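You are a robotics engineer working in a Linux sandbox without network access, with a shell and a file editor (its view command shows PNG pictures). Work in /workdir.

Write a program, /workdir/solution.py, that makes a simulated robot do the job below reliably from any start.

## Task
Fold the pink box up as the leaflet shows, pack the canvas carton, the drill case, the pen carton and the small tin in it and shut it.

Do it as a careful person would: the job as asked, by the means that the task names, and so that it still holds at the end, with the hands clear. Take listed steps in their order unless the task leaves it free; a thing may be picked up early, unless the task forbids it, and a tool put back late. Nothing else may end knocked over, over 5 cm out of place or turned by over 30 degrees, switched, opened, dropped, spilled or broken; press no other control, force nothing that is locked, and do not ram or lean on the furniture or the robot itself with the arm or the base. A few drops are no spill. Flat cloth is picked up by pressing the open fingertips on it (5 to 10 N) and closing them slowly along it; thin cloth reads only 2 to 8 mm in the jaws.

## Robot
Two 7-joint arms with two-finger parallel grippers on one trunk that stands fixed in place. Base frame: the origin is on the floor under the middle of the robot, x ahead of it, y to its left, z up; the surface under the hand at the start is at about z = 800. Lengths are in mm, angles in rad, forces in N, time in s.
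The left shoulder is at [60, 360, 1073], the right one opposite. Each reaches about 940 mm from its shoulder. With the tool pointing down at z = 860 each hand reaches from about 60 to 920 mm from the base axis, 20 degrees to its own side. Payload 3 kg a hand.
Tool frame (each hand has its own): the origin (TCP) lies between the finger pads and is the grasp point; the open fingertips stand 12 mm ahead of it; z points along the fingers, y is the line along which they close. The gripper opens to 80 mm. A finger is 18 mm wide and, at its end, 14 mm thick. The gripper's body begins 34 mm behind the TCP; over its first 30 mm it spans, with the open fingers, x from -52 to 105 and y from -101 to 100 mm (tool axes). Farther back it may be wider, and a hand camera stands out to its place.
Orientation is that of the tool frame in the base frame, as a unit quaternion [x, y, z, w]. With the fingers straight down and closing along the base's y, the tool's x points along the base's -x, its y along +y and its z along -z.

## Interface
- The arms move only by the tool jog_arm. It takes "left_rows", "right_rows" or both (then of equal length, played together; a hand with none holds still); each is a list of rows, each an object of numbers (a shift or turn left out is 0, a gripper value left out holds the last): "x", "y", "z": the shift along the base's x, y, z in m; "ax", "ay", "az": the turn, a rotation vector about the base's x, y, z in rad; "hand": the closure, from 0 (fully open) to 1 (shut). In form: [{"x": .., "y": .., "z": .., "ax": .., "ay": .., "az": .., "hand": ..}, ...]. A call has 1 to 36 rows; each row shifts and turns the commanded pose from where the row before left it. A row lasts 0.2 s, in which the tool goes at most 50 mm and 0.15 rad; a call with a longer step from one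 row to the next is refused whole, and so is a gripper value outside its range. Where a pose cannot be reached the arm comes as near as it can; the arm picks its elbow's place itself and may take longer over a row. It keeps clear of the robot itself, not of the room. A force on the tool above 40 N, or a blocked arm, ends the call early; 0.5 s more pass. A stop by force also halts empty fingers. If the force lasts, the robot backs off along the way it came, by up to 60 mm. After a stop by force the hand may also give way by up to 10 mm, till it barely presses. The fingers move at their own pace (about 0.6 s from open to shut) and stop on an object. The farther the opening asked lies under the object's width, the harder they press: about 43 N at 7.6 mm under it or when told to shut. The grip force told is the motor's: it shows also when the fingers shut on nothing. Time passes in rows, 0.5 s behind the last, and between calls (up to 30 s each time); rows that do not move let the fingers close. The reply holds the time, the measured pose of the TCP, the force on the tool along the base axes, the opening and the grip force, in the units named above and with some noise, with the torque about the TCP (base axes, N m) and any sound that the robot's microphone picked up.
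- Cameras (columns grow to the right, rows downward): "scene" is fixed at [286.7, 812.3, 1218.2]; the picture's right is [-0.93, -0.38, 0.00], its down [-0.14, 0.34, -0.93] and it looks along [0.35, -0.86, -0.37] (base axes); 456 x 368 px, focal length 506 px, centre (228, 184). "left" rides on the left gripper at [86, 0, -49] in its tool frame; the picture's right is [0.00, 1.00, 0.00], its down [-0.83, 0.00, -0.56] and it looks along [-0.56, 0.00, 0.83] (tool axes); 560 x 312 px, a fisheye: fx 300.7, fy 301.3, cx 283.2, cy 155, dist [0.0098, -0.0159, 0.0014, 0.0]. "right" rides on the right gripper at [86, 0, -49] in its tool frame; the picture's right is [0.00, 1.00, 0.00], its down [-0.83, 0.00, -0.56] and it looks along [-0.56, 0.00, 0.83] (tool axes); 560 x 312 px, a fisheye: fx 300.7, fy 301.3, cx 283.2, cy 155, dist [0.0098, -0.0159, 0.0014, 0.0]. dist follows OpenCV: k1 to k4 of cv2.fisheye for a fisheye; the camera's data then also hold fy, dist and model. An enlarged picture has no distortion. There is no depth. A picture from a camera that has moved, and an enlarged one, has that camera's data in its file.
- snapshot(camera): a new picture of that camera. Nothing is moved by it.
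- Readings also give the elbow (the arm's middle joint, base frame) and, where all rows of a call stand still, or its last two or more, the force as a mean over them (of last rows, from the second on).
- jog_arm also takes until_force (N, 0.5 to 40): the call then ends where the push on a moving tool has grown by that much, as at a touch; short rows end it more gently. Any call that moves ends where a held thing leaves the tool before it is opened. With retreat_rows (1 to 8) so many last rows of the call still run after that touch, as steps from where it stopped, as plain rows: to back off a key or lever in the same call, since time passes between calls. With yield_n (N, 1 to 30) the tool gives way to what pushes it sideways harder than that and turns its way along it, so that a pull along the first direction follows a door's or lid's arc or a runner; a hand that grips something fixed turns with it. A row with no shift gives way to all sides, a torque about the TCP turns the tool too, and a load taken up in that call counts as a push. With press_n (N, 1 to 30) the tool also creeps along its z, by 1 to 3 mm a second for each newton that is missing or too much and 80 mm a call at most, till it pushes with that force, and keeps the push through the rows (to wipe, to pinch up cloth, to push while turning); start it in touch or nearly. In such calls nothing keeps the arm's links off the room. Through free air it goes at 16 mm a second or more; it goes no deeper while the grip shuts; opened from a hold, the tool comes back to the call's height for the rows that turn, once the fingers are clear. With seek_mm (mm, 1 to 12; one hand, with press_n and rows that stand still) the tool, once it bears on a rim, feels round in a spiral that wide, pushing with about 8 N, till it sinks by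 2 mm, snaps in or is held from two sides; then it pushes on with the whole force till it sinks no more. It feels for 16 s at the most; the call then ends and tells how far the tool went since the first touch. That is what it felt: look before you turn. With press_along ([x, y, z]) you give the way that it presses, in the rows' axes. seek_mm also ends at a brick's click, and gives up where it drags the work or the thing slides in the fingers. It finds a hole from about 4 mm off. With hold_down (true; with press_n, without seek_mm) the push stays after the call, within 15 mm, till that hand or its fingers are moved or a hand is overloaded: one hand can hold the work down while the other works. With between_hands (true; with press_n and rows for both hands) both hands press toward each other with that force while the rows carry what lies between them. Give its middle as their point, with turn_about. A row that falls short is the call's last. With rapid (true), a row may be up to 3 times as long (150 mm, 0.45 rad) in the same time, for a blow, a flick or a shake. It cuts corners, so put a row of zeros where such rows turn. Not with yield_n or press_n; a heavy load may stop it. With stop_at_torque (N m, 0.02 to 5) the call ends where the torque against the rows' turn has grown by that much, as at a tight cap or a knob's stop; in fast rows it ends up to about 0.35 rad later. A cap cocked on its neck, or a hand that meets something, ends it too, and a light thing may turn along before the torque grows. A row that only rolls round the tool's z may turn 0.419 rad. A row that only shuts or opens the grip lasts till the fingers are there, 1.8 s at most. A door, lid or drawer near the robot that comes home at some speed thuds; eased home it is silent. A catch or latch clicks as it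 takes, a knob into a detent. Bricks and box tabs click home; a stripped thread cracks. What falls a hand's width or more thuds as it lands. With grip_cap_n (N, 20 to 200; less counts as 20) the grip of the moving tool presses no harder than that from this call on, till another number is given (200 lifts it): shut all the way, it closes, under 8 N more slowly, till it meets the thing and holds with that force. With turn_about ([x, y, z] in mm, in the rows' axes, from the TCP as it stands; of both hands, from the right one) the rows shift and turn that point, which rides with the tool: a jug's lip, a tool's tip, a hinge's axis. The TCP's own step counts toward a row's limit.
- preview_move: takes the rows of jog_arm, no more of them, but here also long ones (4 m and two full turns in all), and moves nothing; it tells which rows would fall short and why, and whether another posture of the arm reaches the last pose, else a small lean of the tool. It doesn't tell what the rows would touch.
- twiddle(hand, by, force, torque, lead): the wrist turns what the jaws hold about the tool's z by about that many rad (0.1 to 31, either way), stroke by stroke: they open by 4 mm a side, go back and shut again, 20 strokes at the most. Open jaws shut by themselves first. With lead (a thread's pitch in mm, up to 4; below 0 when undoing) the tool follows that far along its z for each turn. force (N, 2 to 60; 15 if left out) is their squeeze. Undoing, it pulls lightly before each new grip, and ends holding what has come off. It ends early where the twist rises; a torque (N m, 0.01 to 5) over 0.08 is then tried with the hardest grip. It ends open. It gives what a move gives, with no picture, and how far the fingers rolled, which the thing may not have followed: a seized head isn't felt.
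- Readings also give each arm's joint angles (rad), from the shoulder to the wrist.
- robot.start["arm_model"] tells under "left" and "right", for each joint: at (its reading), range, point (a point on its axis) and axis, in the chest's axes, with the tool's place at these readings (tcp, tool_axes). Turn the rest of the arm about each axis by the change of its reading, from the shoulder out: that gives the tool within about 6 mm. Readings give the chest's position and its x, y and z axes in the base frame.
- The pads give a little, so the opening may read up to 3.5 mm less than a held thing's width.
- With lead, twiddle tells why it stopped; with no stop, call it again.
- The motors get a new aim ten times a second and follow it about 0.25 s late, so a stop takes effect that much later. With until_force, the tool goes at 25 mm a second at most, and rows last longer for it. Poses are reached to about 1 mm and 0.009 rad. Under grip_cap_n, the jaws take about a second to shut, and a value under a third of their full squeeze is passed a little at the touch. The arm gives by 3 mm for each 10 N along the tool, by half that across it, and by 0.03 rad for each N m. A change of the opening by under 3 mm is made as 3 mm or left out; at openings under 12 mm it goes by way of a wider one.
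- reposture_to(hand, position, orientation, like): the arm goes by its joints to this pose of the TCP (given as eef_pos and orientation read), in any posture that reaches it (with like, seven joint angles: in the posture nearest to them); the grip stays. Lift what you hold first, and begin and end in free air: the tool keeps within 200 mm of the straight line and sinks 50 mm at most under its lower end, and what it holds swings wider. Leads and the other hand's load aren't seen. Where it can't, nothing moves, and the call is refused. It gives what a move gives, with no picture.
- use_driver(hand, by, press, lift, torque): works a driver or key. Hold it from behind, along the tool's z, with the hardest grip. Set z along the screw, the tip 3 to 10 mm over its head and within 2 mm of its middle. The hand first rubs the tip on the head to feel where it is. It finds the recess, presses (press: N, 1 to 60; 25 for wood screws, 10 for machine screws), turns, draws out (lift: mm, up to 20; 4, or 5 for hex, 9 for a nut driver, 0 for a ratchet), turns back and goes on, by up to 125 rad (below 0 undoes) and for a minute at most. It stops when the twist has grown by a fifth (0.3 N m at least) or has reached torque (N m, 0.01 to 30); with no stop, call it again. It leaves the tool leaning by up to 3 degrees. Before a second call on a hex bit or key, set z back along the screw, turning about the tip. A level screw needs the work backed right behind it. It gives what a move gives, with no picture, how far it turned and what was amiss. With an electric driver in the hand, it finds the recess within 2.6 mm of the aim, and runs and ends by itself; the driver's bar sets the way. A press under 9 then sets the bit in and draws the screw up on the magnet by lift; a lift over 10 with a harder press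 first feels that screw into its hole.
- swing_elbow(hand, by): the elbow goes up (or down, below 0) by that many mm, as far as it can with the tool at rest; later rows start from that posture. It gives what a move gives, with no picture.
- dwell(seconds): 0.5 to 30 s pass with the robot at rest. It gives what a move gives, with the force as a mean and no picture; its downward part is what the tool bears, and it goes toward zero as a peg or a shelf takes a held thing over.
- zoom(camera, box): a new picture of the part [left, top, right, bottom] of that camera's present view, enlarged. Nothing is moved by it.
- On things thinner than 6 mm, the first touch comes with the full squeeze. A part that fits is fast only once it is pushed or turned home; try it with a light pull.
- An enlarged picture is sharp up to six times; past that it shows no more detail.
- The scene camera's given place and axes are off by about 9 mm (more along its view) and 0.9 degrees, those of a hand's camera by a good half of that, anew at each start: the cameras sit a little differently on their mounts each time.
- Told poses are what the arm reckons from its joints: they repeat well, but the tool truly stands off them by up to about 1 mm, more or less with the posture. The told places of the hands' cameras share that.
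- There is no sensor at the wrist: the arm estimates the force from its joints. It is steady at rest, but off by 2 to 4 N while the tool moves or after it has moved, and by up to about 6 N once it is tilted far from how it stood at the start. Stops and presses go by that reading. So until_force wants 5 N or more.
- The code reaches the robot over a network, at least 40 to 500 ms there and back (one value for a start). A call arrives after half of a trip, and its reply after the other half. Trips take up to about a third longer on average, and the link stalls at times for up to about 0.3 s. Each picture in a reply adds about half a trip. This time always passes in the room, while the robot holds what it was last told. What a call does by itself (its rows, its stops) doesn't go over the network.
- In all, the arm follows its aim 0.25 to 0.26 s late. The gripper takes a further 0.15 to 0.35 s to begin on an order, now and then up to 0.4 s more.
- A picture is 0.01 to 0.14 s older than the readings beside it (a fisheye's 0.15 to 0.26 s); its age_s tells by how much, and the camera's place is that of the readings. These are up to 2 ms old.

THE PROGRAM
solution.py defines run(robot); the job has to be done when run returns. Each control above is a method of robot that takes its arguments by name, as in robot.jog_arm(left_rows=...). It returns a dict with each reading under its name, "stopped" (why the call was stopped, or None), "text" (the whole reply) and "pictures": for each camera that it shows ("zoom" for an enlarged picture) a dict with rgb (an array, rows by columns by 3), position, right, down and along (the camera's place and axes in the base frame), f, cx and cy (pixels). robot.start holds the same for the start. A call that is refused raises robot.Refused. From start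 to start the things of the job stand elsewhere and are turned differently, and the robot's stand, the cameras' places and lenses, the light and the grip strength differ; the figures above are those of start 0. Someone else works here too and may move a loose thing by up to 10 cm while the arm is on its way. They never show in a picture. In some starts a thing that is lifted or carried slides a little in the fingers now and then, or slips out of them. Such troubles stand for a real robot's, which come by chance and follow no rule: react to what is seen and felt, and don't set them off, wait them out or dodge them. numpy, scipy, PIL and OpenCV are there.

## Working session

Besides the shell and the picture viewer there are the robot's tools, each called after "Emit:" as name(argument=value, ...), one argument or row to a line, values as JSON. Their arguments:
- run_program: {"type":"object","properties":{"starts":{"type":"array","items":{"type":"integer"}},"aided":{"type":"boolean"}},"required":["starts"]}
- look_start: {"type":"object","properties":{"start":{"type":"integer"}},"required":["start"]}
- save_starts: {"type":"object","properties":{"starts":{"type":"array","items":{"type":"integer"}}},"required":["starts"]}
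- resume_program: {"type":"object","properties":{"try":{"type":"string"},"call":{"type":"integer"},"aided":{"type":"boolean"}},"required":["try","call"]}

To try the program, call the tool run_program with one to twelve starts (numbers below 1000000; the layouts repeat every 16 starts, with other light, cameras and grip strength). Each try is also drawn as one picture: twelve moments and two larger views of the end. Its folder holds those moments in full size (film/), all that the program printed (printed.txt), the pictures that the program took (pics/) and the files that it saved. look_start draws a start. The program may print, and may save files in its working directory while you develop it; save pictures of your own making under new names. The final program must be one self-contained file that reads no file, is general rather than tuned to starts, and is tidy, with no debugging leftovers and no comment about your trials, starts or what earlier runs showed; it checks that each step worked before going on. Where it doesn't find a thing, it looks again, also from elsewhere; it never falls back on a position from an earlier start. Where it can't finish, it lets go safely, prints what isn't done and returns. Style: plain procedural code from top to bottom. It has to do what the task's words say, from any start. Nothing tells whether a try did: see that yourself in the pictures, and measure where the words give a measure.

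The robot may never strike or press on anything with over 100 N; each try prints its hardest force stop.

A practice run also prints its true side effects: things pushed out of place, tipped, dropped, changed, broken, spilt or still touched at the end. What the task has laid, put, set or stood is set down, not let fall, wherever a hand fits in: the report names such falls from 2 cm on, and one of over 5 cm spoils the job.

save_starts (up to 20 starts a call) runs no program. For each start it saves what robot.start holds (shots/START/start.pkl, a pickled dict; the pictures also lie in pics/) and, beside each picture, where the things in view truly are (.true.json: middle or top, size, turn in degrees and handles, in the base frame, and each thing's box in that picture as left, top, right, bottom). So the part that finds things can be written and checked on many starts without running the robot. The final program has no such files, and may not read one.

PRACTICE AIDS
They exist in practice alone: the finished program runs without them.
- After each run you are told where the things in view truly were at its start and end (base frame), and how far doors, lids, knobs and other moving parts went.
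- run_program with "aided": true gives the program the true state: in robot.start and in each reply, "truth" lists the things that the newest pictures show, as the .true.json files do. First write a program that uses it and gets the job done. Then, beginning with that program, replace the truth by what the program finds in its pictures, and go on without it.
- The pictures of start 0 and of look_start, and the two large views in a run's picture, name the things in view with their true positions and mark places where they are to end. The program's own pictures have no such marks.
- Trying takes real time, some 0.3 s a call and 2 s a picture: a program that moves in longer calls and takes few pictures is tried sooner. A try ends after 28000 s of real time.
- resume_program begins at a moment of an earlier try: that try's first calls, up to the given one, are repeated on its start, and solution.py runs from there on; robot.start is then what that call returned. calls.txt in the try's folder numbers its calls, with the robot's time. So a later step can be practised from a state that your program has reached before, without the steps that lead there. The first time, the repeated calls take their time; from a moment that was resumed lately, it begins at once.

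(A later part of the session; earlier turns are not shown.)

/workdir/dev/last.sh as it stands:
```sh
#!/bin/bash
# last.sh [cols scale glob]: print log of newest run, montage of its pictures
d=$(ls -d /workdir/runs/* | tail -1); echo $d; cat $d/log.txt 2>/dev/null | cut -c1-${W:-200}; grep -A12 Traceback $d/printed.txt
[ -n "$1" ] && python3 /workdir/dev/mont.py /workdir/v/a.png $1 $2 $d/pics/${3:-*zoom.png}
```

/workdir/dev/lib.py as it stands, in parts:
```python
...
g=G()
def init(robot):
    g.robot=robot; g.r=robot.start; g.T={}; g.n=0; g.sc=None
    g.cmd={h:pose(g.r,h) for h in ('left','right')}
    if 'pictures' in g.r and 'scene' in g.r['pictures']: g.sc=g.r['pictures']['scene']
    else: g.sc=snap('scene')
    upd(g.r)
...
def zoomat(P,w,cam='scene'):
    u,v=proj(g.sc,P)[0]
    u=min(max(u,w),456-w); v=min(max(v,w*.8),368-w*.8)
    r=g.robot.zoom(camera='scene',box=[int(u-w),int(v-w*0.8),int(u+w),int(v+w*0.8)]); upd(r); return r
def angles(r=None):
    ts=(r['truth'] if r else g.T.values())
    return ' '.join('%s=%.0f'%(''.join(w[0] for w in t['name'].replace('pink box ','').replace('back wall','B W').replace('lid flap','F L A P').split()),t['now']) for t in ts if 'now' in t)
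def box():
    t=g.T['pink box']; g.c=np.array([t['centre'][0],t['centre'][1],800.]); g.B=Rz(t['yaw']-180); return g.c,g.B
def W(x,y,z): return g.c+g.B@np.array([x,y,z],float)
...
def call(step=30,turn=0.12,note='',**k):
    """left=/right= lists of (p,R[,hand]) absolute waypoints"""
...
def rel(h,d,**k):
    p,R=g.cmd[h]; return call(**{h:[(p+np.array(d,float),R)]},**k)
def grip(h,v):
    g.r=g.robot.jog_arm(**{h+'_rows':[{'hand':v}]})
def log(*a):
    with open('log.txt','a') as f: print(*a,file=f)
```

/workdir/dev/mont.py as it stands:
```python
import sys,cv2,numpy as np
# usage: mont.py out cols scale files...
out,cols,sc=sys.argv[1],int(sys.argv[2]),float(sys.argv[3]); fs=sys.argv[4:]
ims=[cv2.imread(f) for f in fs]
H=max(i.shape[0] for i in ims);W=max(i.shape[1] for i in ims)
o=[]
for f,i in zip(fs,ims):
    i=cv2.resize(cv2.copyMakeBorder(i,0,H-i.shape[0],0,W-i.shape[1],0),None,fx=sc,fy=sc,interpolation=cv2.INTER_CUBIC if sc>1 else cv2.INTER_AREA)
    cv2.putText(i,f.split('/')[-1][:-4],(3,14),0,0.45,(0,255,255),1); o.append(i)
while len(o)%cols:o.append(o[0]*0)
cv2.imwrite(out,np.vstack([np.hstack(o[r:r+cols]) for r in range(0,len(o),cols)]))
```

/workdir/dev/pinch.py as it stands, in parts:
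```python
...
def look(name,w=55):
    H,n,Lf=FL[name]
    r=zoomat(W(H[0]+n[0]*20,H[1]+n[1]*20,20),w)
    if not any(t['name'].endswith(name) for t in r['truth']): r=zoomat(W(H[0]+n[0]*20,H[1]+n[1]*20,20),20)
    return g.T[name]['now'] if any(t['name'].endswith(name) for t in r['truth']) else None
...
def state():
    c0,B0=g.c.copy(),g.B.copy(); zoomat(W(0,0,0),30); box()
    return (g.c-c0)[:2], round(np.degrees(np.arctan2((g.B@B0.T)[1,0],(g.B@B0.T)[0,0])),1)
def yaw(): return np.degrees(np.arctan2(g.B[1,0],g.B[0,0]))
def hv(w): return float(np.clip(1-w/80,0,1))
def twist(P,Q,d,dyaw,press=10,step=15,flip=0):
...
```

```bash
cd /workdir
cat >> dev/pinch.py <<'E'
def place(c,yw,Pb=(-85,-113.5),tol=(4,2),press=10,via=None):
    """drag the flat blank to centre c / yaw yw by the junction"""
    for it in range(5):
        dy=(yw-yaw()+180)%360-180; d=np.array(c)-g.c[:2]
        if np.linalg.norm(d)<tol[0] and abs(dy)<tol[1]: return
        dy=np.clip(dy*1.1,-70,70); y1=yaw()+dy/1.1
        tgt=np.array([c[0],c[1],0])+Rz(yw)@np.array([Pb[0],Pb[1],0.])
        if via is not None and abs(y1-yw)>5: tgt[:2]=via
        twist((Pb[0],Pb[1]+46.5),(Pb[0],Pb[1]-46.5),(tgt-W(Pb[0],Pb[1],0))[:2],dy,press)
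def HP(H,n,th,r,off=0,sgn=1):
    t=np.radians(th); u=n*np.cos(t)+U*np.sin(t); v=-n*np.sin(t)+U*np.cos(t)
    return H+r*u+off*v, np.c_[np.cross(sgn*v,-u),sgn*v,-u]
def clampfold(h,Hb,nb,Lf,thh=30,d=15,top=128,name=None):
    H=W(Hb[0],Hb[1],1.5); n=g.B@np.array([nb[0],nb[1],0.])
    sgn=1 if HP(H,n,90,0)[1][:,0]@np.array([-1,0.3,0])>0 else -1
    _,R=HP(H,n,thh,0,0,sgn); u=-R[:,2]; v=sgn*R[:,1]; t=np.radians(thh)
    w0=d*np.tan(t)+3/np.cos(t)
    p=H+Lf*n-1.5*U+v*w0/2-u*(d-12.3)
    call(**{h:[(p+40*n+90*U,R,hv(50)),(p+35*n+10*U,R),(p,R)]},step=35,turn=.15)
    grip(h,hv(w0-2)); 
    r=Lf-d+12.3
    call(**{h:[(HP(H,n,thh,r,0,sgn)[0],R)]},step=10); grip(h,1); log('@ clamp',look(name),g.r[h+'_gripper_width'],g.T['pink box']['centre'])
    call(**{h:[HP(H,n,a,r,0,sgn) for a in np.linspace(thh,top,14)[1:]]},turn=.15); log('@ top',look(name),g.T['pink box']['centre'],g.T['pink box']['tilt'])
    call(**{h:[HP(H,n,a,r,0,sgn) for a in np.linspace(top,75,8)[1:]]},turn=.15)
    grip(h,hv(30)); p,R=g.cmd[h]
    call(**{h:[(p-R[:,2]*40,R),(p+90*U,HP(H,n,90,r,0,sgn)[1])]}); log('@ rest',look(name),*state())
E
cat > solution.py <<'E'
import sys; sys.path.insert(0,'/workdir/dev')
from pinch import *
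XE=523
def run(robot):
    init(robot); box()
    call(left=[(np.array([400,450,1100.]),DOWN)],step=45)
    place((XE+10,-260),90,via=(XE+90,-370))
    rel('right',(0,0,60))
    clampfold('right',(-91.5,68),(-1,0),53.25,name='right side')
    clampfold('right',(91.5,68),(1,0),53.25,name='left side')
E
```

```text
(no output)
```

Emit:
run_program(
  starts=[13],
  aided=true,
)

```text
start 13: the program ran to its end; ended at 84 s after 51 calls; force stops 3, the hardest at 84 N; side effects: none; picture: runs/018_start13/film.png
truly, at the start (base frame, mm): pink box middle [660.0, -290.0, 801.0], turned -174.0 degrees; canvas carton middle [636.0, 262.0, 810.0], turned 89.0 degrees; pink box inside top [660.0, -291.0, 803.0], turned -174.0 degrees; drill case middle [639.0, -19.0, 810.0], turned -80.0 degrees; pen carton middle [564.0, 200.0, 809.0], turned 103.0 degrees; small tin middle [653.0, 150.0, 809.0], turned 172.0 degrees; pink box right side middle [542.0, -302.0, 801.0], turned to 0.0 degrees (shut 90.0, open 0.0); pink box front wall middle [648.0, -177.0, 801.0], turned to -0.0 degrees (shut 90.0, open 0.0); pink box back wall middle [672.0, -402.0, 801.0], turned to -0.0 degrees (shut 90.0, open 0.0); pink box right front ear middle [531.0, -190.0, 801.0], turned to -0.0 degrees (shut 90.0, open 0.0); pink box right back ear middle [554.0, -414.0, 801.0], turned to 0.0 degrees (shut 90.0, open 0.0); pink box wall top middle [645.0, -147.0, 801.0], turned to -0.0 degrees (shut 90.0, open 0.0); pink box left side middle [777.0, -277.0, 801.0], turned to 0.0 degrees (shut 90.0, open 0.0); pink box inner wall middle [642.0, -118.0, 801.0], turned to -0.0 degrees (shut 90.0, open 0.0); pink box left front ear middle [765.0, -165.0, 801.0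], turned to -0.0 degrees (shut 90.0, open 0.0); pink box left back ear middle [789.0, -389.0, 801.0], turned to 0.0 degrees (shut 90.0, open 0.0)
truly, at the end (base frame, mm): pink box middle [561.0, -244.0, 802.0], turned -105.0 degrees; canvas carton middle [636.0, 262.0, 810.0], turned 89.0 degrees; pink box inside top [562.0, -245.0, 803.0], turned -105.0 degrees; drill case middle [632.0, -2.0, 810.0], turned -91.0 degrees; pen carton middle [564.0, 200.0, 809.0], turned 103.0 degrees; small tin middle [653.0, 150.0, 809.0], turned 172.0 degrees; pink box left front ear middle [483.0, -101.0, 802.0], turned to 0.0 degrees (shut 90.0, open 0.0); pink box left side middle [592.0, -130.0, 802.0], turned to 1.1 degrees (shut 90.0, open 0.0); pink box front wall middle [451.0, -215.0, 801.0], turned to -0.1 degrees (shut 90.0, open 0.0); pink box wall top middle [423.0, -207.0, 801.0], turned to 0.0 degrees (shut 90.0, open 0.0); pink box inner wall middle [394.0, -199.0, 801.0], turned to 0.0 degrees (shut 90.0, open 0.0); pink box left back ear middle [700.0, -160.0, 802.0], turned to 0.2 degrees (shut 90.0, open 0.0); pink box right front ear middle [425.0, -314.0, 825.0], turned to 0.0 degrees (shut 90.0, open 0.0); pink box right side middle [534.0, -343.0, 826.0], turned to 65.2 degrees (shut 90.0, open 0.0); pink box back wall middle [670.0, -274.0, 802.0], turned to -0.1 degrees (shut 90.0, open 0.0); pink box right back ear middle [643.0, -373.0, 826.0], turned to 0.1 degrees (shut 90.0, open 0.0)
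truly, parts that move: pink box right side turns from 90 (shut) to 0 (open) degrees: 0 at the start, 0 to 126.6 on the way, 65.2 at the end; pink box front wall turns from 90 (shut) to 0 (open) degrees: -0 at the start, -0.1 to -0 on the way, -0.1 at the end; pink box back wall turns from 90 (shut) to 0 (open) degrees: -0 at the start, -0.6 to -0 on the way, -0.1 at the end; pink box right front ear turns from 90 (shut) to 0 (open) degrees: -0 at the start, -0 to -0 on the way, 0 at the end; pink box right back ear turns from 90 (shut) to 0 (open) degrees: 0 at the start, 0 to 0.1 on the way, 0.1 at the end; pink box wall top turns from 90 (shut) to 0 (open) degrees: -0 at the start, -0 to -0 on the way, 0 at the end; pink box left side turns from 90 (shut) to 0 (open) degrees: 0 at the start, 0 to 1.3 on the way, 1.1 at the end; pink box inner wall turns from 90 (shut) to 0 (open) degrees: -0 at the start, -0 to -0 on the way, 0 at the end
```

```bash
cd /workdir && W=170 dev/last.sh 4 0.7 | grep -v '^#'
```

```text
/workdir/runs/018_start13
 l [-182.4  762.7  299.9] err [-1.1 -0.5 -0.1] 0.3 F [-0.2  0.5 -0.6] w 80.0
 r [-53.  -76.3  15.4] err [ 2.3 -1.4 10.1] 0.4 F [-1.6  0.3 21.2] w 79.8
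@ [-85. -67.] [ -85. -160.] [25.7 41.8] 70.0 10 15 -> [-36.  32.] 23.0 junction err [ -8.3 -28.5]
 r [-21.7 -87.9  15.1] err [ 1.1 -0.4  9.8] 0.7 F [-6.7 -2.  21.2] w 80.0
@ [-85. -67.] [ -85. -160.] [41.8 53.5] 67.10000000000001 10 15 -> [-21.  22.] 22.0 junction err [ -8.8 -28.5]
 r [ -56.5 -104.4   15.1] err [ 2.1 -0.6  9.8] 0.4 F [-0.5  0.3 20.7] w 79.8
@ [-85. -67.] [ -85. -160.] [ 8.8 28.5] 42.900000000000006 10 15 -> [-11.   1.] 8.0 junction err [ -1.  -21.3]
 r [ -65.5 -105.3   15.3] err [ 2.  -0.4 10. ] 0.5 F [-1.4 -1.  18. ] w 79.6
@ [-85. -67.] [ -85. -160.] [ 1.  21.3] 34.1 10 15 -> [-19.  -5.] 10.0 junction err [  2. -15.]
 r [ -70.5 -109.4   15.1] err [3.4 0.  9.8] 0.4 F [ 0.4  0.8 18.3] w 79.6
@ [-85. -67.] [ -85. -160.] [-2. 15.] 23.1 10 15 -> [-11.  -5.] 6.0 junction err [  3.1 -11.5]
 r [ -73.7 -106.7  105.9] err [-0.5  1.2  0.6] 0.2 F [-2.9  2.2  1.5] w 80.0
 r [-138.4   67.9    4.1] err [0.4 0.9 0.2] 0.2 F [-2.6  1.4  3.5] w 50.0
 r [-135.1   67.    27.2] err [ 1.  -0.   0.4] 0.2 F [-2.2  1.9  1.2] w 10.0 stopped in row 3 (right hand): the held thing left the tool; the commanded pose is now the me
@ clamp 26.8 2.3 [563.0, -244.0, 803.0]
 r [-60.4  68.   42. ] err [0.  0.  0.7] 0.5 F [-0.1  2.4  2.8] w 2.3
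@ top 126.6 [561.0, -244.0, 802.0] 0
 r [-104.4   68.2   51.1] err [-0.1  0.2  0.8] 0.2 F [0.4 2.5 2. ] w 2.2
 r [-104.6   68.2  140.4] err [-0.2  0.   0.1] 0.3 F [-1.9  1.   2.3] w 30.2
@ rest 65.2 [-1.  1.] 0.0
 r [176.5  66.2  62. ] err [11.3 35.4 58.1] 2.5 F [-0.6  2.5  5.5] w 50.2 stops so far: 1, the hardest at 84 N stopped in row 12 (right hand): the force on the tool passe
 r [166.8  66.8  54.6] err [ 9.3 30.1 27.8] 7.7 F [-1.6  2.7  2.5] w 10.2 stops so far: 2, the hardest at 84 N stopped in row 6 (right hand): the force on the tool passed
@ clamp 1.1 0.0 [561.0, -244.0, 802.0]
 r [144.7  67.8  45.4] err [22.1 81.4  4.1] 85.3 F [0.1 4.1 2.9] w 0.0 stops so far: 3, the hardest at 84 N stopped in row 4 (right hand): the force on the tool passed it
@ top 1.1 [561.0, -244.0, 802.0] 0
 r [105.1  68.7  51.3] err [-0.6  0.7  1. ] 0.6 F [0.3 1.6 1.3] w 0.0 stops so far: 3, the hardest at 84 N
 r [105.   68.8 140.6] err [-0.7  0.6  0.3] 0.8 F [-0.7  1.6  1.1] w 30.0 stops so far: 3, the hardest at 84 N
@ rest 1.1 [0. 0.] 0.0
```

View /workdir/runs/018_start13/film.png

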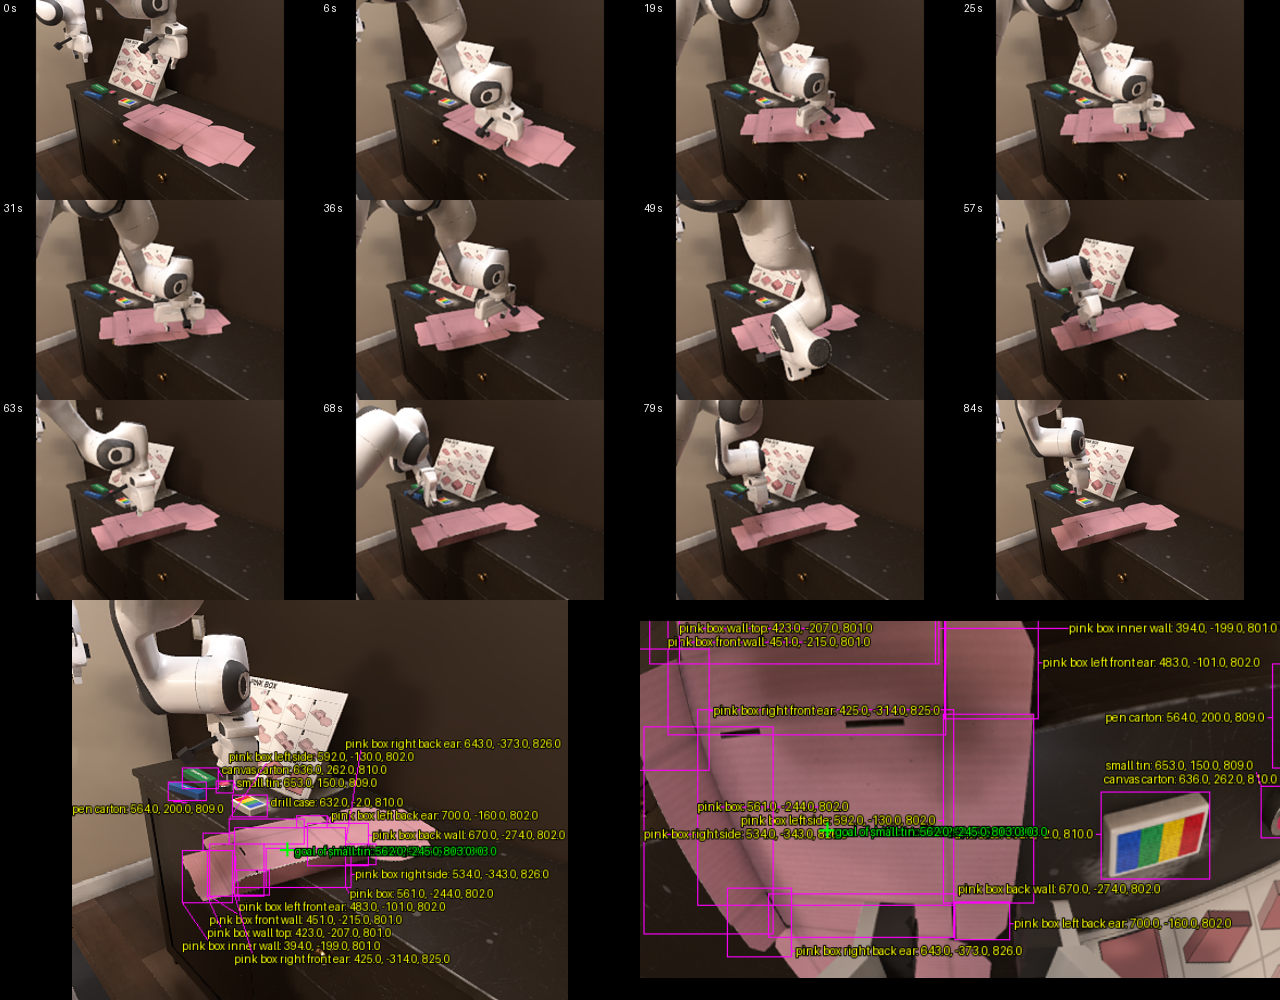

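```bash
cd /workdir && cat > solution.py <<'E'
import sys; sys.path.insert(0,'/workdir/dev')
from pinch import *
XE=523
def run(robot):
    init(robot); box()
    call(left=[(np.array([400,450,1100.]),DOWN)],step=45)
    twist((-85,-67),(-85,-160),(-20,-70),0)
    for k in range(3): twist((-85,-67),(-85,-160),(5,0),20)
    for k in range(2): twist((-138,-83),(-86,-143),(10,10),20)
    log(g.c,yaw())
E
```

```text
(no output)
```

Emit:
run_program(
  starts=[13],
  aided=true,
)

```text
start 13: the program ran to its end; ended at 44 s after 31 calls; force stops 0; side effects: none; picture: runs/019_start13/film.png
truly, at the start (base frame, mm): pink box middle [660.0, -290.0, 801.0], turned -174.0 degrees; canvas carton middle [636.0, 262.0, 810.0], turned 89.0 degrees; pink box inside top [660.0, -291.0, 803.0], turned -174.0 degrees; drill case middle [639.0, -19.0, 810.0], turned -80.0 degrees; pen carton middle [564.0, 200.0, 809.0], turned 103.0 degrees; small tin middle [653.0, 150.0, 809.0], turned 172.0 degrees; pink box right side middle [542.0, -302.0, 801.0], turned to 0.0 degrees (shut 90.0, open 0.0); pink box front wall middle [648.0, -177.0, 801.0], turned to -0.0 degrees (shut 90.0, open 0.0); pink box back wall middle [672.0, -402.0, 801.0], turned to -0.0 degrees (shut 90.0, open 0.0); pink box right front ear middle [531.0, -190.0, 801.0], turned to -0.0 degrees (shut 90.0, open 0.0); pink box right back ear middle [554.0, -414.0, 801.0], turned to 0.0 degrees (shut 90.0, open 0.0); pink box wall top middle [645.0, -147.0, 801.0], turned to -0.0 degrees (shut 90.0, open 0.0); pink box left side middle [777.0, -277.0, 801.0], turned to 0.0 degrees (shut 90.0, open 0.0); pink box inner wall middle [642.0, -118.0, 801.0], turned to -0.0 degrees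 (shut 90.0, open 0.0); pink box left front ear middle [765.0, -165.0, 801.0], turned to -0.0 degrees (shut 90.0, open 0.0); pink box left back ear middle [789.0, -389.0, 801.0], turned to 0.0 degrees (shut 90.0, open 0.0)
truly, at the end (base frame, mm): pink box middle [484.0, -357.0, 801.0], turned -94.0 degrees; canvas carton middle [636.0, 262.0, 810.0], turned 89.0 degrees; pink box inside top [486.0, -357.0, 803.0], turned -94.0 degrees; drill case middle [639.0, -19.0, 810.0], turned -80.0 degrees; pen carton middle [564.0, 200.0, 809.0], turned 103.0 degrees; small tin middle [653.0, 150.0, 809.0], turned 172.0 degrees; pink box right back ear middle [589.0, -482.0, 802.0], turned to 0.0 degrees (shut 90.0, open 0.0); pink box back wall middle [597.0, -364.0, 802.0], turned to -0.5 degrees (shut 90.0, open 0.0); pink box right lid wing middle [701.0, -479.0, 802.0], turned to 0.1 degrees (shut 90.0, open 0.0); pink box right side middle [476.0, -475.0, 801.0], turned to 0.0 degrees (shut 90.0, open 0.0); pink box lid middle [705.0, -371.0, 802.0], turned to 0.0 degrees (shut 90.0, open 0.0); pink box left back ear middle [604.0, -247.0, 802.0], turned to 0.0 degrees (shut 90.0, open 0.0); pink box right front ear middle [364.0, -467.0, 800.0], turned to 0.0 degrees (shut 90.0, open 0.0); pink box lid flap middle [808.0, -378.0, 802.0], turned to 0.0 degrees (shut 90.0, open 0.0); top sideboard drawer middle [671.0, -400.0, 630.0], slid to 0.0 (shut 0.0, open 308.0); pink box left lid wing middle [715.0, -264.0, 802.0], turned to 0.0 degrees (shut 90.0, open 0.0)
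truly, parts that move: pink box right side turns from 90 (shut) to 0 (open) degrees: 0 at the start, 0 to 0 on the way, 0 at the end; pink box front wall turns from 90 (shut) to 0 (open) degrees: -0 at the start, -0 to -0 on the way, -0 at the end; pink box back wall turns from 90 (shut) to 0 (open) degrees: -0 at the start, -0.5 to -0 on the way, -0.5 at the end; pink box right front ear turns from 90 (shut) to 0 (open) degrees: -0 at the start, -0 to -0 on the way, 0 at the end; pink box right back ear turns from 90 (shut) to 0 (open) degrees: 0 at the start, 0 to 0 on the way, 0 at the end; pink box wall top turns from 90 (shut) to 0 (open) degrees: -0 at the start, -0 to -0 on the way, -0 at the end; pink box left side turns from 90 (shut) to 0 (open) degrees: 0 at the start, 0 to 0 on the way, 0 at the end; pink box inner wall turns from 90 (shut) to 0 (open) degrees: -0 at the start, -0 to -0 on the way, -0 at the end
```

```bash
cd /workdir && W=170 dev/last.sh | grep -v '^#'
```

```text
/workdir/runs/019_start13
 l [-182.4  762.7  299.9] err [-1.1 -0.5 -0.1] 0.3 F [-0.2  0.5 -0.6] w 80.0
 r [-108.2 -178.7   15.5] err [ 3.8  2.8 10.2] 0.6 F [ 2.   9.3 22.6] w 79.8
@ [-85. -67.] [ -85. -160.] (-20, -70) 0 10 15 -> [-18. -55.] 1.0 junction err [ 4.1 13.8]
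 r [ -77.2 -113.4   15.2] err [2.7 1.  9.9] 0.8 F [-1.5  5.2 22.1] w 80.0
@ [-85. -67.] [ -85. -160.] (5, 0) 20 10 15 -> [-31.  13.] 15.0 junction err [-1.8 -1.1]
 r [ -77.7 -115.2   15.4] err [ 2.4  1.2 10.1] 0.6 F [-2.8  4.  22.6] w 80.0
@ [-85. -67.] [ -85. -160.] (5, 0) 20 10 15 -> [-30.   5.] 14.0 junction err [-0.8  0.3]
 r [ -78.6 -117.    15.2] err [2.3 0.9 9.9] 0.5 F [-3.3  2.2 23.1] w 79.9
@ [-85. -67.] [ -85. -160.] (5, 0) 20 10 15 -> [-38.  -6.] 18.0 junction err [0.9 0.3]
 r [ -98.2 -116.1   15. ] err [ 0.6 -0.7  9.7] 0.9 F [-5.3 -1.3 19.1] w 66.1
@ [-138.  -83.] [ -86. -143.] (10, 10) 20 10 15 -> [-35.  -7.] 18.0 junction err [ 2.3 -1.4]
 r [ -99.2 -120.6   15.1] err [ 1.1 -0.2  9.8] 0.6 F [-6.6 -0.5 20.3] w 65.8
@ [-138.  -83.] [ -86. -143.] (10, 10) 20 10 15 -> [-24. -17.] 14.0 junction err [-1.9 -5.2]
[ 484. -357.  800.] 86.0
```

```bash
cd /workdir
python3 - <<'E'
import re
s=open('/workdir/dev/pinch.py').read()
a=s.index('def place('); b=s.index('def HP(')
s=s[:a]+'''def place(c,yw,Pb=(-85,-113.5),tol=(5,2),press=10,via=None):
    """drag the flat blank to centre c / yaw yw by the junction"""
    for it in range(9):
        dy=(yw-yaw()+180)%360-180; d=np.array(c)-g.c[:2]
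        if np.linalg.norm(d)<tol[0] and abs(dy)<tol[1]: return
        tgt=np.array([c[0],c[1],0])+Rz(yw)@np.array([Pb[0],Pb[1],0.])
        if via is not None and abs(dy)>35: tgt[:2]=via
        d=(tgt-W(Pb[0],Pb[1],0))[:2]*1.15; d*=min(1,80/np.linalg.norm(d))
        twist((Pb[0],Pb[1]+46.5),(Pb[0],Pb[1]-46.5),d,np.clip(dy*1.2,-25,25),press)
'''+s[b:]
s=s.replace("grip(h,hv(w0-2)); ","grip(h,hv(w0+2))")
open('/workdir/dev/pinch.py','w').write(s)
E
cat > solution.py <<'E'
import sys; sys.path.insert(0,'/workdir/dev')
from pinch import *
XE=523
def run(robot):
    init(robot); box()
    call(left=[(np.array([400,450,1100.]),DOWN)],step=45)
    place((XE+5,-270),90,via=(XE+85,-450))
    rel('right',(0,0,60))
    clampfold('right',(-91.5,68),(-1,0),53.25,name='right side',d=13,top=130)
    clampfold('right',(91.5,68),(1,0),53.25,name='left side',d=13,top=130)
E
```

```text
(no output)
```

Emit:
run_program(
  starts=[13],
  aided=true,
)

```text
start 13: the program ran to its end; ended at 73 s after 51 calls; force stops 0; side effects: none; picture: runs/020_start13/film.png
truly, at the start (base frame, mm): pink box middle [660.0, -290.0, 801.0], turned -174.0 degrees; canvas carton middle [636.0, 262.0, 810.0], turned 89.0 degrees; pink box inside top [660.0, -291.0, 803.0], turned -174.0 degrees; drill case middle [639.0, -19.0, 810.0], turned -80.0 degrees; pen carton middle [564.0, 200.0, 809.0], turned 103.0 degrees; small tin middle [653.0, 150.0, 809.0], turned 172.0 degrees; pink box right side middle [542.0, -302.0, 801.0], turned to 0.0 degrees (shut 90.0, open 0.0); pink box front wall middle [648.0, -177.0, 801.0], turned to -0.0 degrees (shut 90.0, open 0.0); pink box back wall middle [672.0, -402.0, 801.0], turned to -0.0 degrees (shut 90.0, open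 0.0); pink box right front ear middle [531.0, -190.0, 801.0], turned to -0.0 degrees (shut 90.0, open 0.0); pink box right back ear middle [554.0, -414.0, 801.0], turned to 0.0 degrees (shut 90.0, open 0.0); pink box wall top middle [645.0, -147.0, 801.0], turned to -0.0 degrees (shut 90.0, open 0.0); pink box left side middle [777.0, -277.0, 801.0], turned to 0.0 degrees (shut 90.0, open 0.0); pink box inner wall middle [642.0, -118.0, 801.0], turned to -0.0 degrees (shut 90.0, open 0.0); pink box left front ear middle [765.0, -165.0, 801.0], turned to -0.0 degrees (shut 90.0, open 0.0); pink box left back ear middle [789.0, -389.0, 801.0], turned to 0.0 degrees (shut 90.0, open 0.0)
truly, at the end (base frame, mm): pink box middle [534.0, -267.0, 802.0], turned -90.0 degrees; canvas carton middle [636.0, 262.0, 810.0], turned 89.0 degrees; pink box inside top [536.0, -267.0, 803.0], turned -90.0 degrees; drill case middle [639.0, -19.0, 810.0], turned -80.0 degrees; pen carton middle [564.0, 200.0, 809.0], turned 103.0 degrees; small tin middle [653.0, 150.0, 809.0], turned 172.0 degrees; pink box left front ear middle [420.0, -166.0, 824.0], turned to 0.0 degrees (shut 90.0, open 0.0); pink box left side middle [533.0, -165.0, 826.0], turned to 66.5 degrees (shut 90.0, open 0.0); pink box front wall middle [421.0, -268.0, 799.0], turned to -0.4 degrees (shut 90.0, open 0.0); pink box wall top middle [391.0, -268.0, 798.0], turned to -0.0 degrees (shut 90.0, open 0.0); pink box inner wall middle [362.0, -268.0, 798.0], turned to -0.0 degrees (shut 90.0, open 0.0); pink box left back ear middle [645.0, -164.0, 828.0], turned to 0.1 degrees (shut 90.0, open 0.0); pink box right front ear middle [422.0, -370.0, 824.0], turned to -0.0 degrees (shut 90.0, open 0.0); pink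 box right side middle [534.0, -369.0, 826.0], turned to 65.6 degrees (shut 90.0, open 0.0); pink box back wall middle [647.0, -266.0, 803.0], turned to -1.3 degrees (shut 90.0, open 0.0); pink box right back ear middle [647.0, -368.0, 828.0], turned to 0.0 degrees (shut 90.0, open 0.0)
truly, parts that move: pink box right side turns from 90 (shut) to 0 (open) degrees: 0 at the start, 0 to 128.7 on the way, 65.6 at the end; pink box front wall turns from 90 (shut) to 0 (open) degrees: -0 at the start, -0.4 to -0 on the way, -0.4 at the end; pink box back wall turns from 90 (shut) to 0 (open) degrees: -0 at the start, -1.3 to -0 on the way, -1.3 at the end; pink box right front ear turns from 90 (shut) to 0 (open) degrees: -0 at the start, -0 to -0 on the way, -0 at the end; pink box right back ear turns from 90 (shut) to 0 (open) degrees: 0 at the start, 0 to 0 on the way, 0 at the end; pink box wall top turns from 90 (shut) to 0 (open) degrees: -0 at the start, -0 to -0 on the way, -0 at the end; pink box left side turns from 90 (shut) to 0 (open) degrees: 0 at the start, 0 to 129.1 on the way, 66.5 at the end; pink box inner wall turns from 90 (shut) to 0 (open) degrees: -0 at the start, -0 to -0 on the way, -0 at the end
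```

```bash
cd /workdir && W=170 dev/last.sh | grep -v '^#'; tail -3 runs/020*/calls.txt
```

```text
/workdir/runs/020_start13
 l [-182.4  762.7  299.9] err [-1.1 -0.5 -0.1] 0.3 F [-0.2  0.5 -0.6] w 80.0
 r [ -63.4 -156.8   15.4] err [ 2.2  3.1 10.1] 0.2 F [-6.   8.7 23.2] w 80.0
@ [-85. -67.] [ -85. -160.] [ 23.8 -44. ] 25.0 10 15 -> [-17. -17.] 16.0 junction err [-4.4 11.7]
 r [ -83.2 -119.4   15.2] err [2.4 2.  9.9] 0.5 F [ 0.1  6.6 20.7] w 80.0
@ [-85. -67.] [ -85. -160.] [ 1.5 -6.8] 25.0 10 15 -> [-44.  -2.] 18.0 junction err [-1.4  0.3]
 r [ -80.8 -114.5   15.4] err [ 2.5  1.2 10.1] 0.6 F [-0.8  4.6 23.1] w 80.0
@ [-85. -67.] [ -85. -160.] [1.3 0.7] 25.0 10 15 -> [-47. -11.] 20.0 junction err [-0.4 -0.4]
 r [  -8.1 -101.4   15.2] err [ 1.3 -2.8  9.9] 0.3 F [-5. -4. 23.] w 80.0
@ [-85. -67.] [ -85. -160.] [26.7 75.4] 25.0 10 15 -> [-14.  41.] 20.0 junction err [ 0.6 -7.5]
 r [ -54.7 -117.4   15.1] err [ 1.6 -2.4  9.8] 0.5 F [ 0.3 -5.3 22.7] w 79.9
@ [-85. -67.] [ -85. -160.] [ 7.5 31.5] 11.999999999999966 10 15 -> [-7. 11.] 10.0 junction err [ 2.  -2.1]
 r [ -82.2 -111.1  105.7] err [-0.4  0.7  0.4] 0.3 F [-0.3  3.4  1.5] w 80.0
 r [-141.4   69.     5.2] err [-1.   0.   0.8] 0.2 F [-2.1  2.5  4.6] w 50.0
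 r [-136.2   68.5   27.9] err [-0.5  0.8  0.1] 0.2 F [-2.5  2.7  3. ] w 13.0
@ clamp 26.3 2.2 [532.0, -267.0, 803.0]
 r [-57.4  68.4  42.5] err [-0.4  0.3  0.7] 0.3 F [0.6 0.7 3.6] w 2.2
@ top 128.6 [530.0, -267.0, 802.0] 1
 r [-104.4   68.3   53.1] err [-0.3  0.7  0.8] 0.3 F [-0.2  2.3  1.1] w 2.2
 r [-104.9   69.   142.4] err [-1.   0.2  0.1] 0.3 F [-0.1  1.1  2.1] w 30.1
@ rest 66.3 [0. 1.] 0.0
 r [141.7  69.    5.1] err [-1.   0.3  0.7] 0.2 F [-0.1  3.4  2.9] w 50.2
 r [136.8  68.5  28.3] err [-0.5 -0.2  0.5] 0.3 F [1.  4.4 2. ] w 13.1
@ clamp 23.9 2.5 [533.0, -270.0, 804.0]
 r [58.4 68.3 42.9] err [-0.3  0.7  1.1] 0.5 F [-1.   3.7  7. ] w 2.2
@ top 129.1 [533.0, -266.0, 802.0] 1
 r [104.5  68.3  52.8] err [-0.3 -0.6  0.5] 0.3 F [-0.4  0.9  2.3] w 2.2
 r [105.6  68.7 143. ] err [-0.7  0.5  0.7] 0.4 F [-1.5  1.2  0.1] w 30.1
@ rest 66.5 [3. 0.] 0.0
49 72.3 s jog_arm
50 72.7 s zoom
51 73.1 s zoom
```

```bash
cd /workdir
cat >> dev/pinch.py <<'E'
SIDE={'left':1,'right':-1}
def RB(): return g.B@Rz(-90)   # hand frame that is natural in pose F
def tiltR(s,deg):  # lean the hand outward on side s
    return g.B@Ry(s*deg)@Rz(-90)@DOWN
def hold(h,Y,th=70,rho=46):
    s=SIDE[h]; t=np.radians(th); R=tiltR(s,90-th); p=W(s*(91.5+rho*np.cos(t)),Y,1.5+rho*np.sin(t))
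    call(**{h:[(p-R[:,2]*40+50*U,R,hv(40)),(p-R[:,2]*40,R),(p,R)]},step=35,turn=.15,note='#'); grip(h,1); log('hold',h,g.r[h+'_gripper_width'])
def unhold(h):
    grip(h,hv(40)); p,R=g.cmd[h]; call(**{h:[(p-R[:,2]*40,R),(p-R[:,2]*40+50*U,R)]},note='#')
def ear(h,e,z=42,Xh=106,top=178):
    s=SIDE[h]; R=tiltR(s,10)
    def P(a,off=14,r=42):
        t=np.radians(a); return W(s*(Xh-r*np.sin(t)+off*np.cos(t)),e*(83.3+r*np.cos(t)+off*np.sin(t)),z)
    call(**{h:[(P(0,32)+80*U,R,1),(P(0,32),R)]},step=35,turn=.15,note='#')
    call(**{h:[(P(a),R) for a in np.linspace(0,top,13)]})
    nm=f"{h} {'front' if e>0 else 'back'} ear"; zoomat(W(s*80,e*83,30),40); log('@ top',nm,g.T[nm]['now'],angles())
    call(**{h:[(P(a),R) for a in np.linspace(top,60,5)]+[(P(60)+80*U,R)]},note='#')
    zoomat(W(s*80,e*83,30),40); log('@ rest',nm,g.T[nm]['now'],angles(),*state())
E
cat > solution.py <<'E'
import sys; sys.path.insert(0,'/workdir/dev')
from pinch import *
XE=523
def run(robot):
    init(robot); zoomat(np.array([530,-270,800.]),60); box()
    call(right=[(W(-130,100,150),DOWN)],step=45)
    hold('left',-10); ear('right',1)
    hold('right',0); unhold('left'); ear('left',1); ear('left',-1)
    hold('left',10); unhold('right'); ear('right',-1)
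    hold('right',0,th=85); unhold('left')
    zoomat(W(0,0,0),70)
E
```

```text
(no output)
```

Emit:
resume_program(
  try="020_start13",
  call=51,
  aided=true,
)

```text
start 13: the program ran to its end; ended at 141 s after 42 calls; force stops 0; side effects: kit box right side is still touched; picture: runs/021_start13/film.png
truly, at the start (base frame, mm): pink box middle [660.0, -290.0, 801.0], turned -174.0 degrees; canvas carton middle [636.0, 262.0, 810.0], turned 89.0 degrees; pink box inside top [660.0, -291.0, 803.0], turned -174.0 degrees; drill case middle [639.0, -19.0, 810.0], turned -80.0 degrees; pen carton middle [564.0, 200.0, 809.0], turned 103.0 degrees; small tin middle [653.0, 150.0, 809.0], turned 172.0 degrees; pink box right side middle [542.0, -302.0, 801.0], turned to 0.0 degrees (shut 90.0, open 0.0); pink box front wall middle [648.0, -177.0, 801.0], turned to -0.0 degrees (shut 90.0, open 0.0); pink box back wall middle [672.0, -402.0, 801.0], turned to -0.0 degrees (shut 90.0, open 0.0); pink box right front ear middle [531.0, -190.0, 801.0], turned to -0.0 degrees (shut 90.0, open 0.0); pink box right back ear middle [554.0, -414.0, 801.0], turned to 0.0 degrees (shut 90.0, open 0.0); pink box wall top middle [645.0, -147.0, 801.0], turned to -0.0 degrees (shut 90.0, open 0.0); pink box left side middle [777.0, -277.0, 801.0], turned to 0.0 degrees (shut 90.0, open 0.0); pink box inner wall middle [642.0, -118.0, 801.0], turned to -0.0 degrees (shut 90.0, open 0.0); pink box left front ear middle [765.0, -165.0, 801.0], turned to -0.0 degrees (shut 90.0, open 0.0); pink box left back ear middle [789.0, -389.0, 801.0], turned to 0.0 degrees (shut 90.0, open 0.0)
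truly, at the end (base frame, mm): pink box middle [536.0, -258.0, 801.0], turned -89.0 degrees; canvas carton middle [636.0, 262.0, 810.0], turned 89.0 degrees; pink box inside top [538.0, -258.0, 803.0], turned -89.0 degrees; drill case middle [639.0, -19.0, 810.0], turned -80.0 degrees; pen carton middle [564.0, 200.0, 809.0], turned 103.0 degrees; small tin middle [653.0, 150.0, 809.0], turned 172.0 degrees; pink box right side middle [538.0, -359.0, 826.0], turned to 69.2 degrees (shut 90.0, open 0.0); pink box right front ear middle [455.0, -333.0, 837.0], turned to 90.7 degrees (shut 90.0, open 0.0); pink box right back ear middle [620.0, -331.0, 837.0], turned to 91.4 degrees (shut 90.0, open 0.0); pink box left side middle [535.0, -156.0, 826.0], turned to 66.7 degrees (shut 90.0, open 0.0); pink box left front ear middle [452.0, -185.0, 837.0], turned to 90.4 degrees (shut 90.0, open 0.0); pink box left back ear middle [618.0, -182.0, 837.0], turned to 91.2 degrees (shut 90.0, open 0.0); pink box front wall middle [423.0, -260.0, 801.0], turned to -0.4 degrees (shut 90.0, open 0.0); pink box back wall middle [650.0, -257.0, 802.0], turned to -0.0 degrees (shut 90.0, open 0.0); pink box wall top middle [393.0, -260.0, 801.0], turned to -0.0 degrees (shut 90.0, open 0.0); pink box inner wall middle [364.0, -261.0, 801.0], turned to -0.0 degrees (shut 90.0, open 0.0)
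truly, parts that move: pink box right side turns from 90 (shut) to 0 (open) degrees: 0 at the start, 0 to 128.7 on the way, 69.2 at the end; pink box front wall turns from 90 (shut) to 0 (open) degrees: -0 at the start, -0.4 to -0 on the way, -0.4 at the end; pink box back wall turns from 90 (shut) to 0 (open) degrees: -0 at the start, -1.3 to -0 on the way, -0 at the end; pink box right front ear turns from 90 (shut) to 0 (open) degrees: -0 at the start, -0 to 171.9 on the way, 90.7 at the end; pink box right back ear turns from 90 (shut) to 0 (open) degrees: 0 at the start, 0 to 172 on the way, 91.4 at the end; pink box wall top turns from 90 (shut) to 0 (open) degrees: -0 at the start, -0 to -0 on the way, -0 at the end; pink box left side turns from 90 (shut) to 0 (open) degrees: 0 at the start, 0 to 129.1 on the way, 66.7 at the end; pink box inner wall turns from 90 (shut) to 0 (open) degrees: -0 at the start, -0 to -0 on the way, -0 at the end
```

```bash
cd /workdir && W=190 dev/last.sh 4 0.7 | grep -v '^#'; tail -1 $(ls -d runs/* | tail -1)/calls.txt
```

```text
/workdir/runs/021_start13
 r [-129.9  100.4  150.5] err [-0.4  0.1  0.5] 0.3 F [0.9 3.3 2.9] w 30.1
hold left 2.8
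 r [-89.9  42.3  41.9] err [-0.5  0.6 -0.1] 0.2 F [-0.4  4.   0.5] w 0.0
@ top right front ear 171.8 lfe=0 ls=70 fw=-0 wt=-0 iw=-0 lbe=0 rfe=172 rs=56 BW=-1 rbe=0 llw=0
@ rest right front ear 90.8 lfe=0 ls=70 fw=-0 wt=-0 iw=-0 lbe=0 rfe=91 rs=56 BW=-1 rbe=0 llw=0 [ 0. -1.] 1.0
hold right 2.4
 l [90.3 42.  42.5] err [-0.2 -0.2  0.5] 0.1 F [0.3 1.  1.1] w 0.0
@ top left front ear 171.0 lfe=171 ls=56 fw=-0 wt=-0 iw=-0 lbe=0 rfe=91 rs=70 BW=-1 rbe=0 llw=0 rlw=1
@ rest left front ear 90.5 lfe=90 ls=56 fw=-0 wt=-0 iw=-0 lbe=0 rfe=91 rs=70 BW=-1 rbe=0 llw=0 rlw=1 [1. 1.] -1.0
 l [ 91.2 -41.5  42.5] err [-0.3  0.7  0.5] 0.2 F [1.4 0.1 2. ] w 0.0
@ top left back ear 171.7 lfe=90 ls=55 fw=-0 wt=-0 iw=-0 lbe=172 rfe=91 rs=70 BW=-1 rbe=0 llw=0 rlw=1 l=-0
@ rest left back ear 91.3 lfe=90 ls=55 fw=-0 wt=-0 iw=-0 lbe=91 rfe=91 rs=69 BW=-0 rbe=0 llw=0 rlw=1 l=-0 [-2.  1.] 1.0
hold left 2.8
 r [-89.7 -41.2  42.5] err [-0.6  0.8  0.5] 0.3 F [0.6 3.7 2.3] w 0.0
@ top right back ear 172.0 lfe=90 ls=70 fw=-0 wt=-0 iw=-0 lbe=91 rfe=91 rs=54 BW=-0 rbe=172 llw=0 rlw=1 l=0
@ rest right back ear 91.4 lfe=90 ls=70 fw=-0 wt=-0 iw=-0 lbe=91 rfe=91 rs=54 BW=-0 rbe=91 llw=0 rlw=1 l=0 [1. 0.] 0.0
hold right 0.0
93 140.5 s zoom
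```

```bash
cd /workdir
tail -14 runs/021_start13/calls.txt; python3 dev/mont.py v/a.png 2 1.0 $(ls runs/021_start13/pics/*zoom.png | tail -1) runs/021_start13/film/08*
```

```text
80 121.5 s jog_arm
81 122.8 s jog_arm
82 124.4 s jog_arm
83 126.6 s jog_arm
84 129.9 s jog_arm
85 130.2 s zoom
86 132.7 s jog_arm
87 132.9 s zoom
88 133.4 s zoom
89 135.9 s jog_arm
90 137.3 s jog_arm
91 138.7 s jog_arm
92 140.2 s jog_arm
93 140.5 s zoom
```

View /workdir/v/a.png

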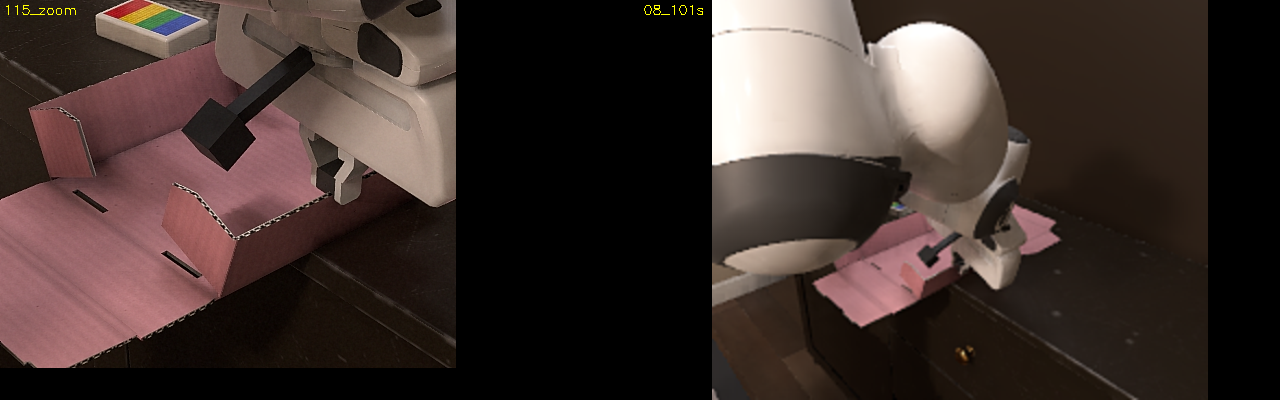

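```bash
cd /workdir && python3 - <<'E'
s=open('/workdir/dev/pinch.py').read()
a=s.index('def hold('); b=s.index('def unhold(')
s=s[:a]+'''def wallpose(h,Y,th,rho=46):
    s=SIDE[h]; t=np.radians(th); return W(s*(91.5+rho*np.cos(t)),Y,1.5+rho*np.sin(t)),tiltR(s,90-th)
def hold(h,Y,th=66,rho=46):
    p,R=wallpose(h,Y,th,rho)
    call(**{h:[(p-R[:,2]*40+50*U,R,hv(50)),(p-R[:,2]*40,R),(p,R)]},step=35,turn=.15,note='#'); grip(h,1); log('hold',h,g.r[h+'_gripper_width'])
def raise_(h,Y,th0=66,th=88,rho=46):
    call(**{h:[wallpose(h,Y,a,rho) for a in np.linspace(th0,th,4)[1:]]})
'''+s[b:]
s+='''
def FP(Y,Z,tilt,w,corner,X=35):
    """far finger's corner (0 inner, 1 outer) at box (X,Y,Z); tips point toward the back by tilt"""
    R=g.B@Rx(-tilt)@Rz(180)@DOWN
    return W(X,Y,Z)-R[:,1]*(w/2+12.9*corner)-R[:,2]*12.3,R,hv(w)
def fang():
    zoomat(W(0,90,30),60); return ' '.join(f"{k}={g.T[k]['now']:.0f}" for k in ('front wall','wall top','inner wall','left side','right side','left front ear','right front ear'))
def inner(th,r):
    b=np.radians((th-90)/2); t=np.radians(th)
    return 86.5-6.6*np.sin(b)+r*np.cos(t)+1.5*np.sin(t),54.7+6.6*np.cos(b)+r*np.sin(t)-1.5*np.cos(t)
'''
open('/workdir/dev/pinch.py','w').write(s)
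E
cat > solution.py <<'E'
import sys; sys.path.insert(0,'/workdir/dev')
from pinch import *
XE=523
def run(robot):
    init(robot); zoomat(np.array([530,-270,800.]),60); box()
    hold('right',0); raise_('left',10,70); unhold('left'); raise_('right',0)
    log(fang()); box()
    call(left=[FP(120,170,10,64,1,X=100),FP(235,80,40,64,1),FP(222,-30,40,64,1),FP(186,-30,40,64,1)],step=35,turn=.15); log(fang())
    arc=lambda a,r=88:(86.5+r*np.cos(np.radians(a)),1.5+r*np.sin(np.radians(a)))
    call(left=[FP(178,0,40,64,1)]+[FP(*arc(a),40,64,1) for a in (15,30,45)],step=15); log(fang())
    call(left=[FP(*arc(a),40-(a-45)/3,64,1) for a in (60,75,90)],step=15); log(fang())
    call(left=[FP(*inner(a,26),25,64,1) for a in (110,135,155)],step=10); log(fang())
    call(left=[FP(*inner(a,r),25,64,0) for a,r in ((165,26),(180,32))],step=10); log(fang())
    for a,t in ((185,25),(205,25),(225,22),(245,14),(258,6)):
        Y,Z=inner(a,36); w=(88-Y)/np.cos(np.radians(t))
        call(left=[FP(Y,Z,t,w,0)],step=10); log(a,fang())
    call(left=[FP(78.4,20,0,9.6,0)]); log(fang()); grip('left',1); log(fang(),g.r['left_gripper_width'],[l for l in g.r['text'].split('\n') if 'sound' in l or 'click' in l])
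    grip('left',hv(50)); log(fang()); rel('left',(0,0,100)); unhold('right'); log(fang())
E
```

```text
(no output)
```

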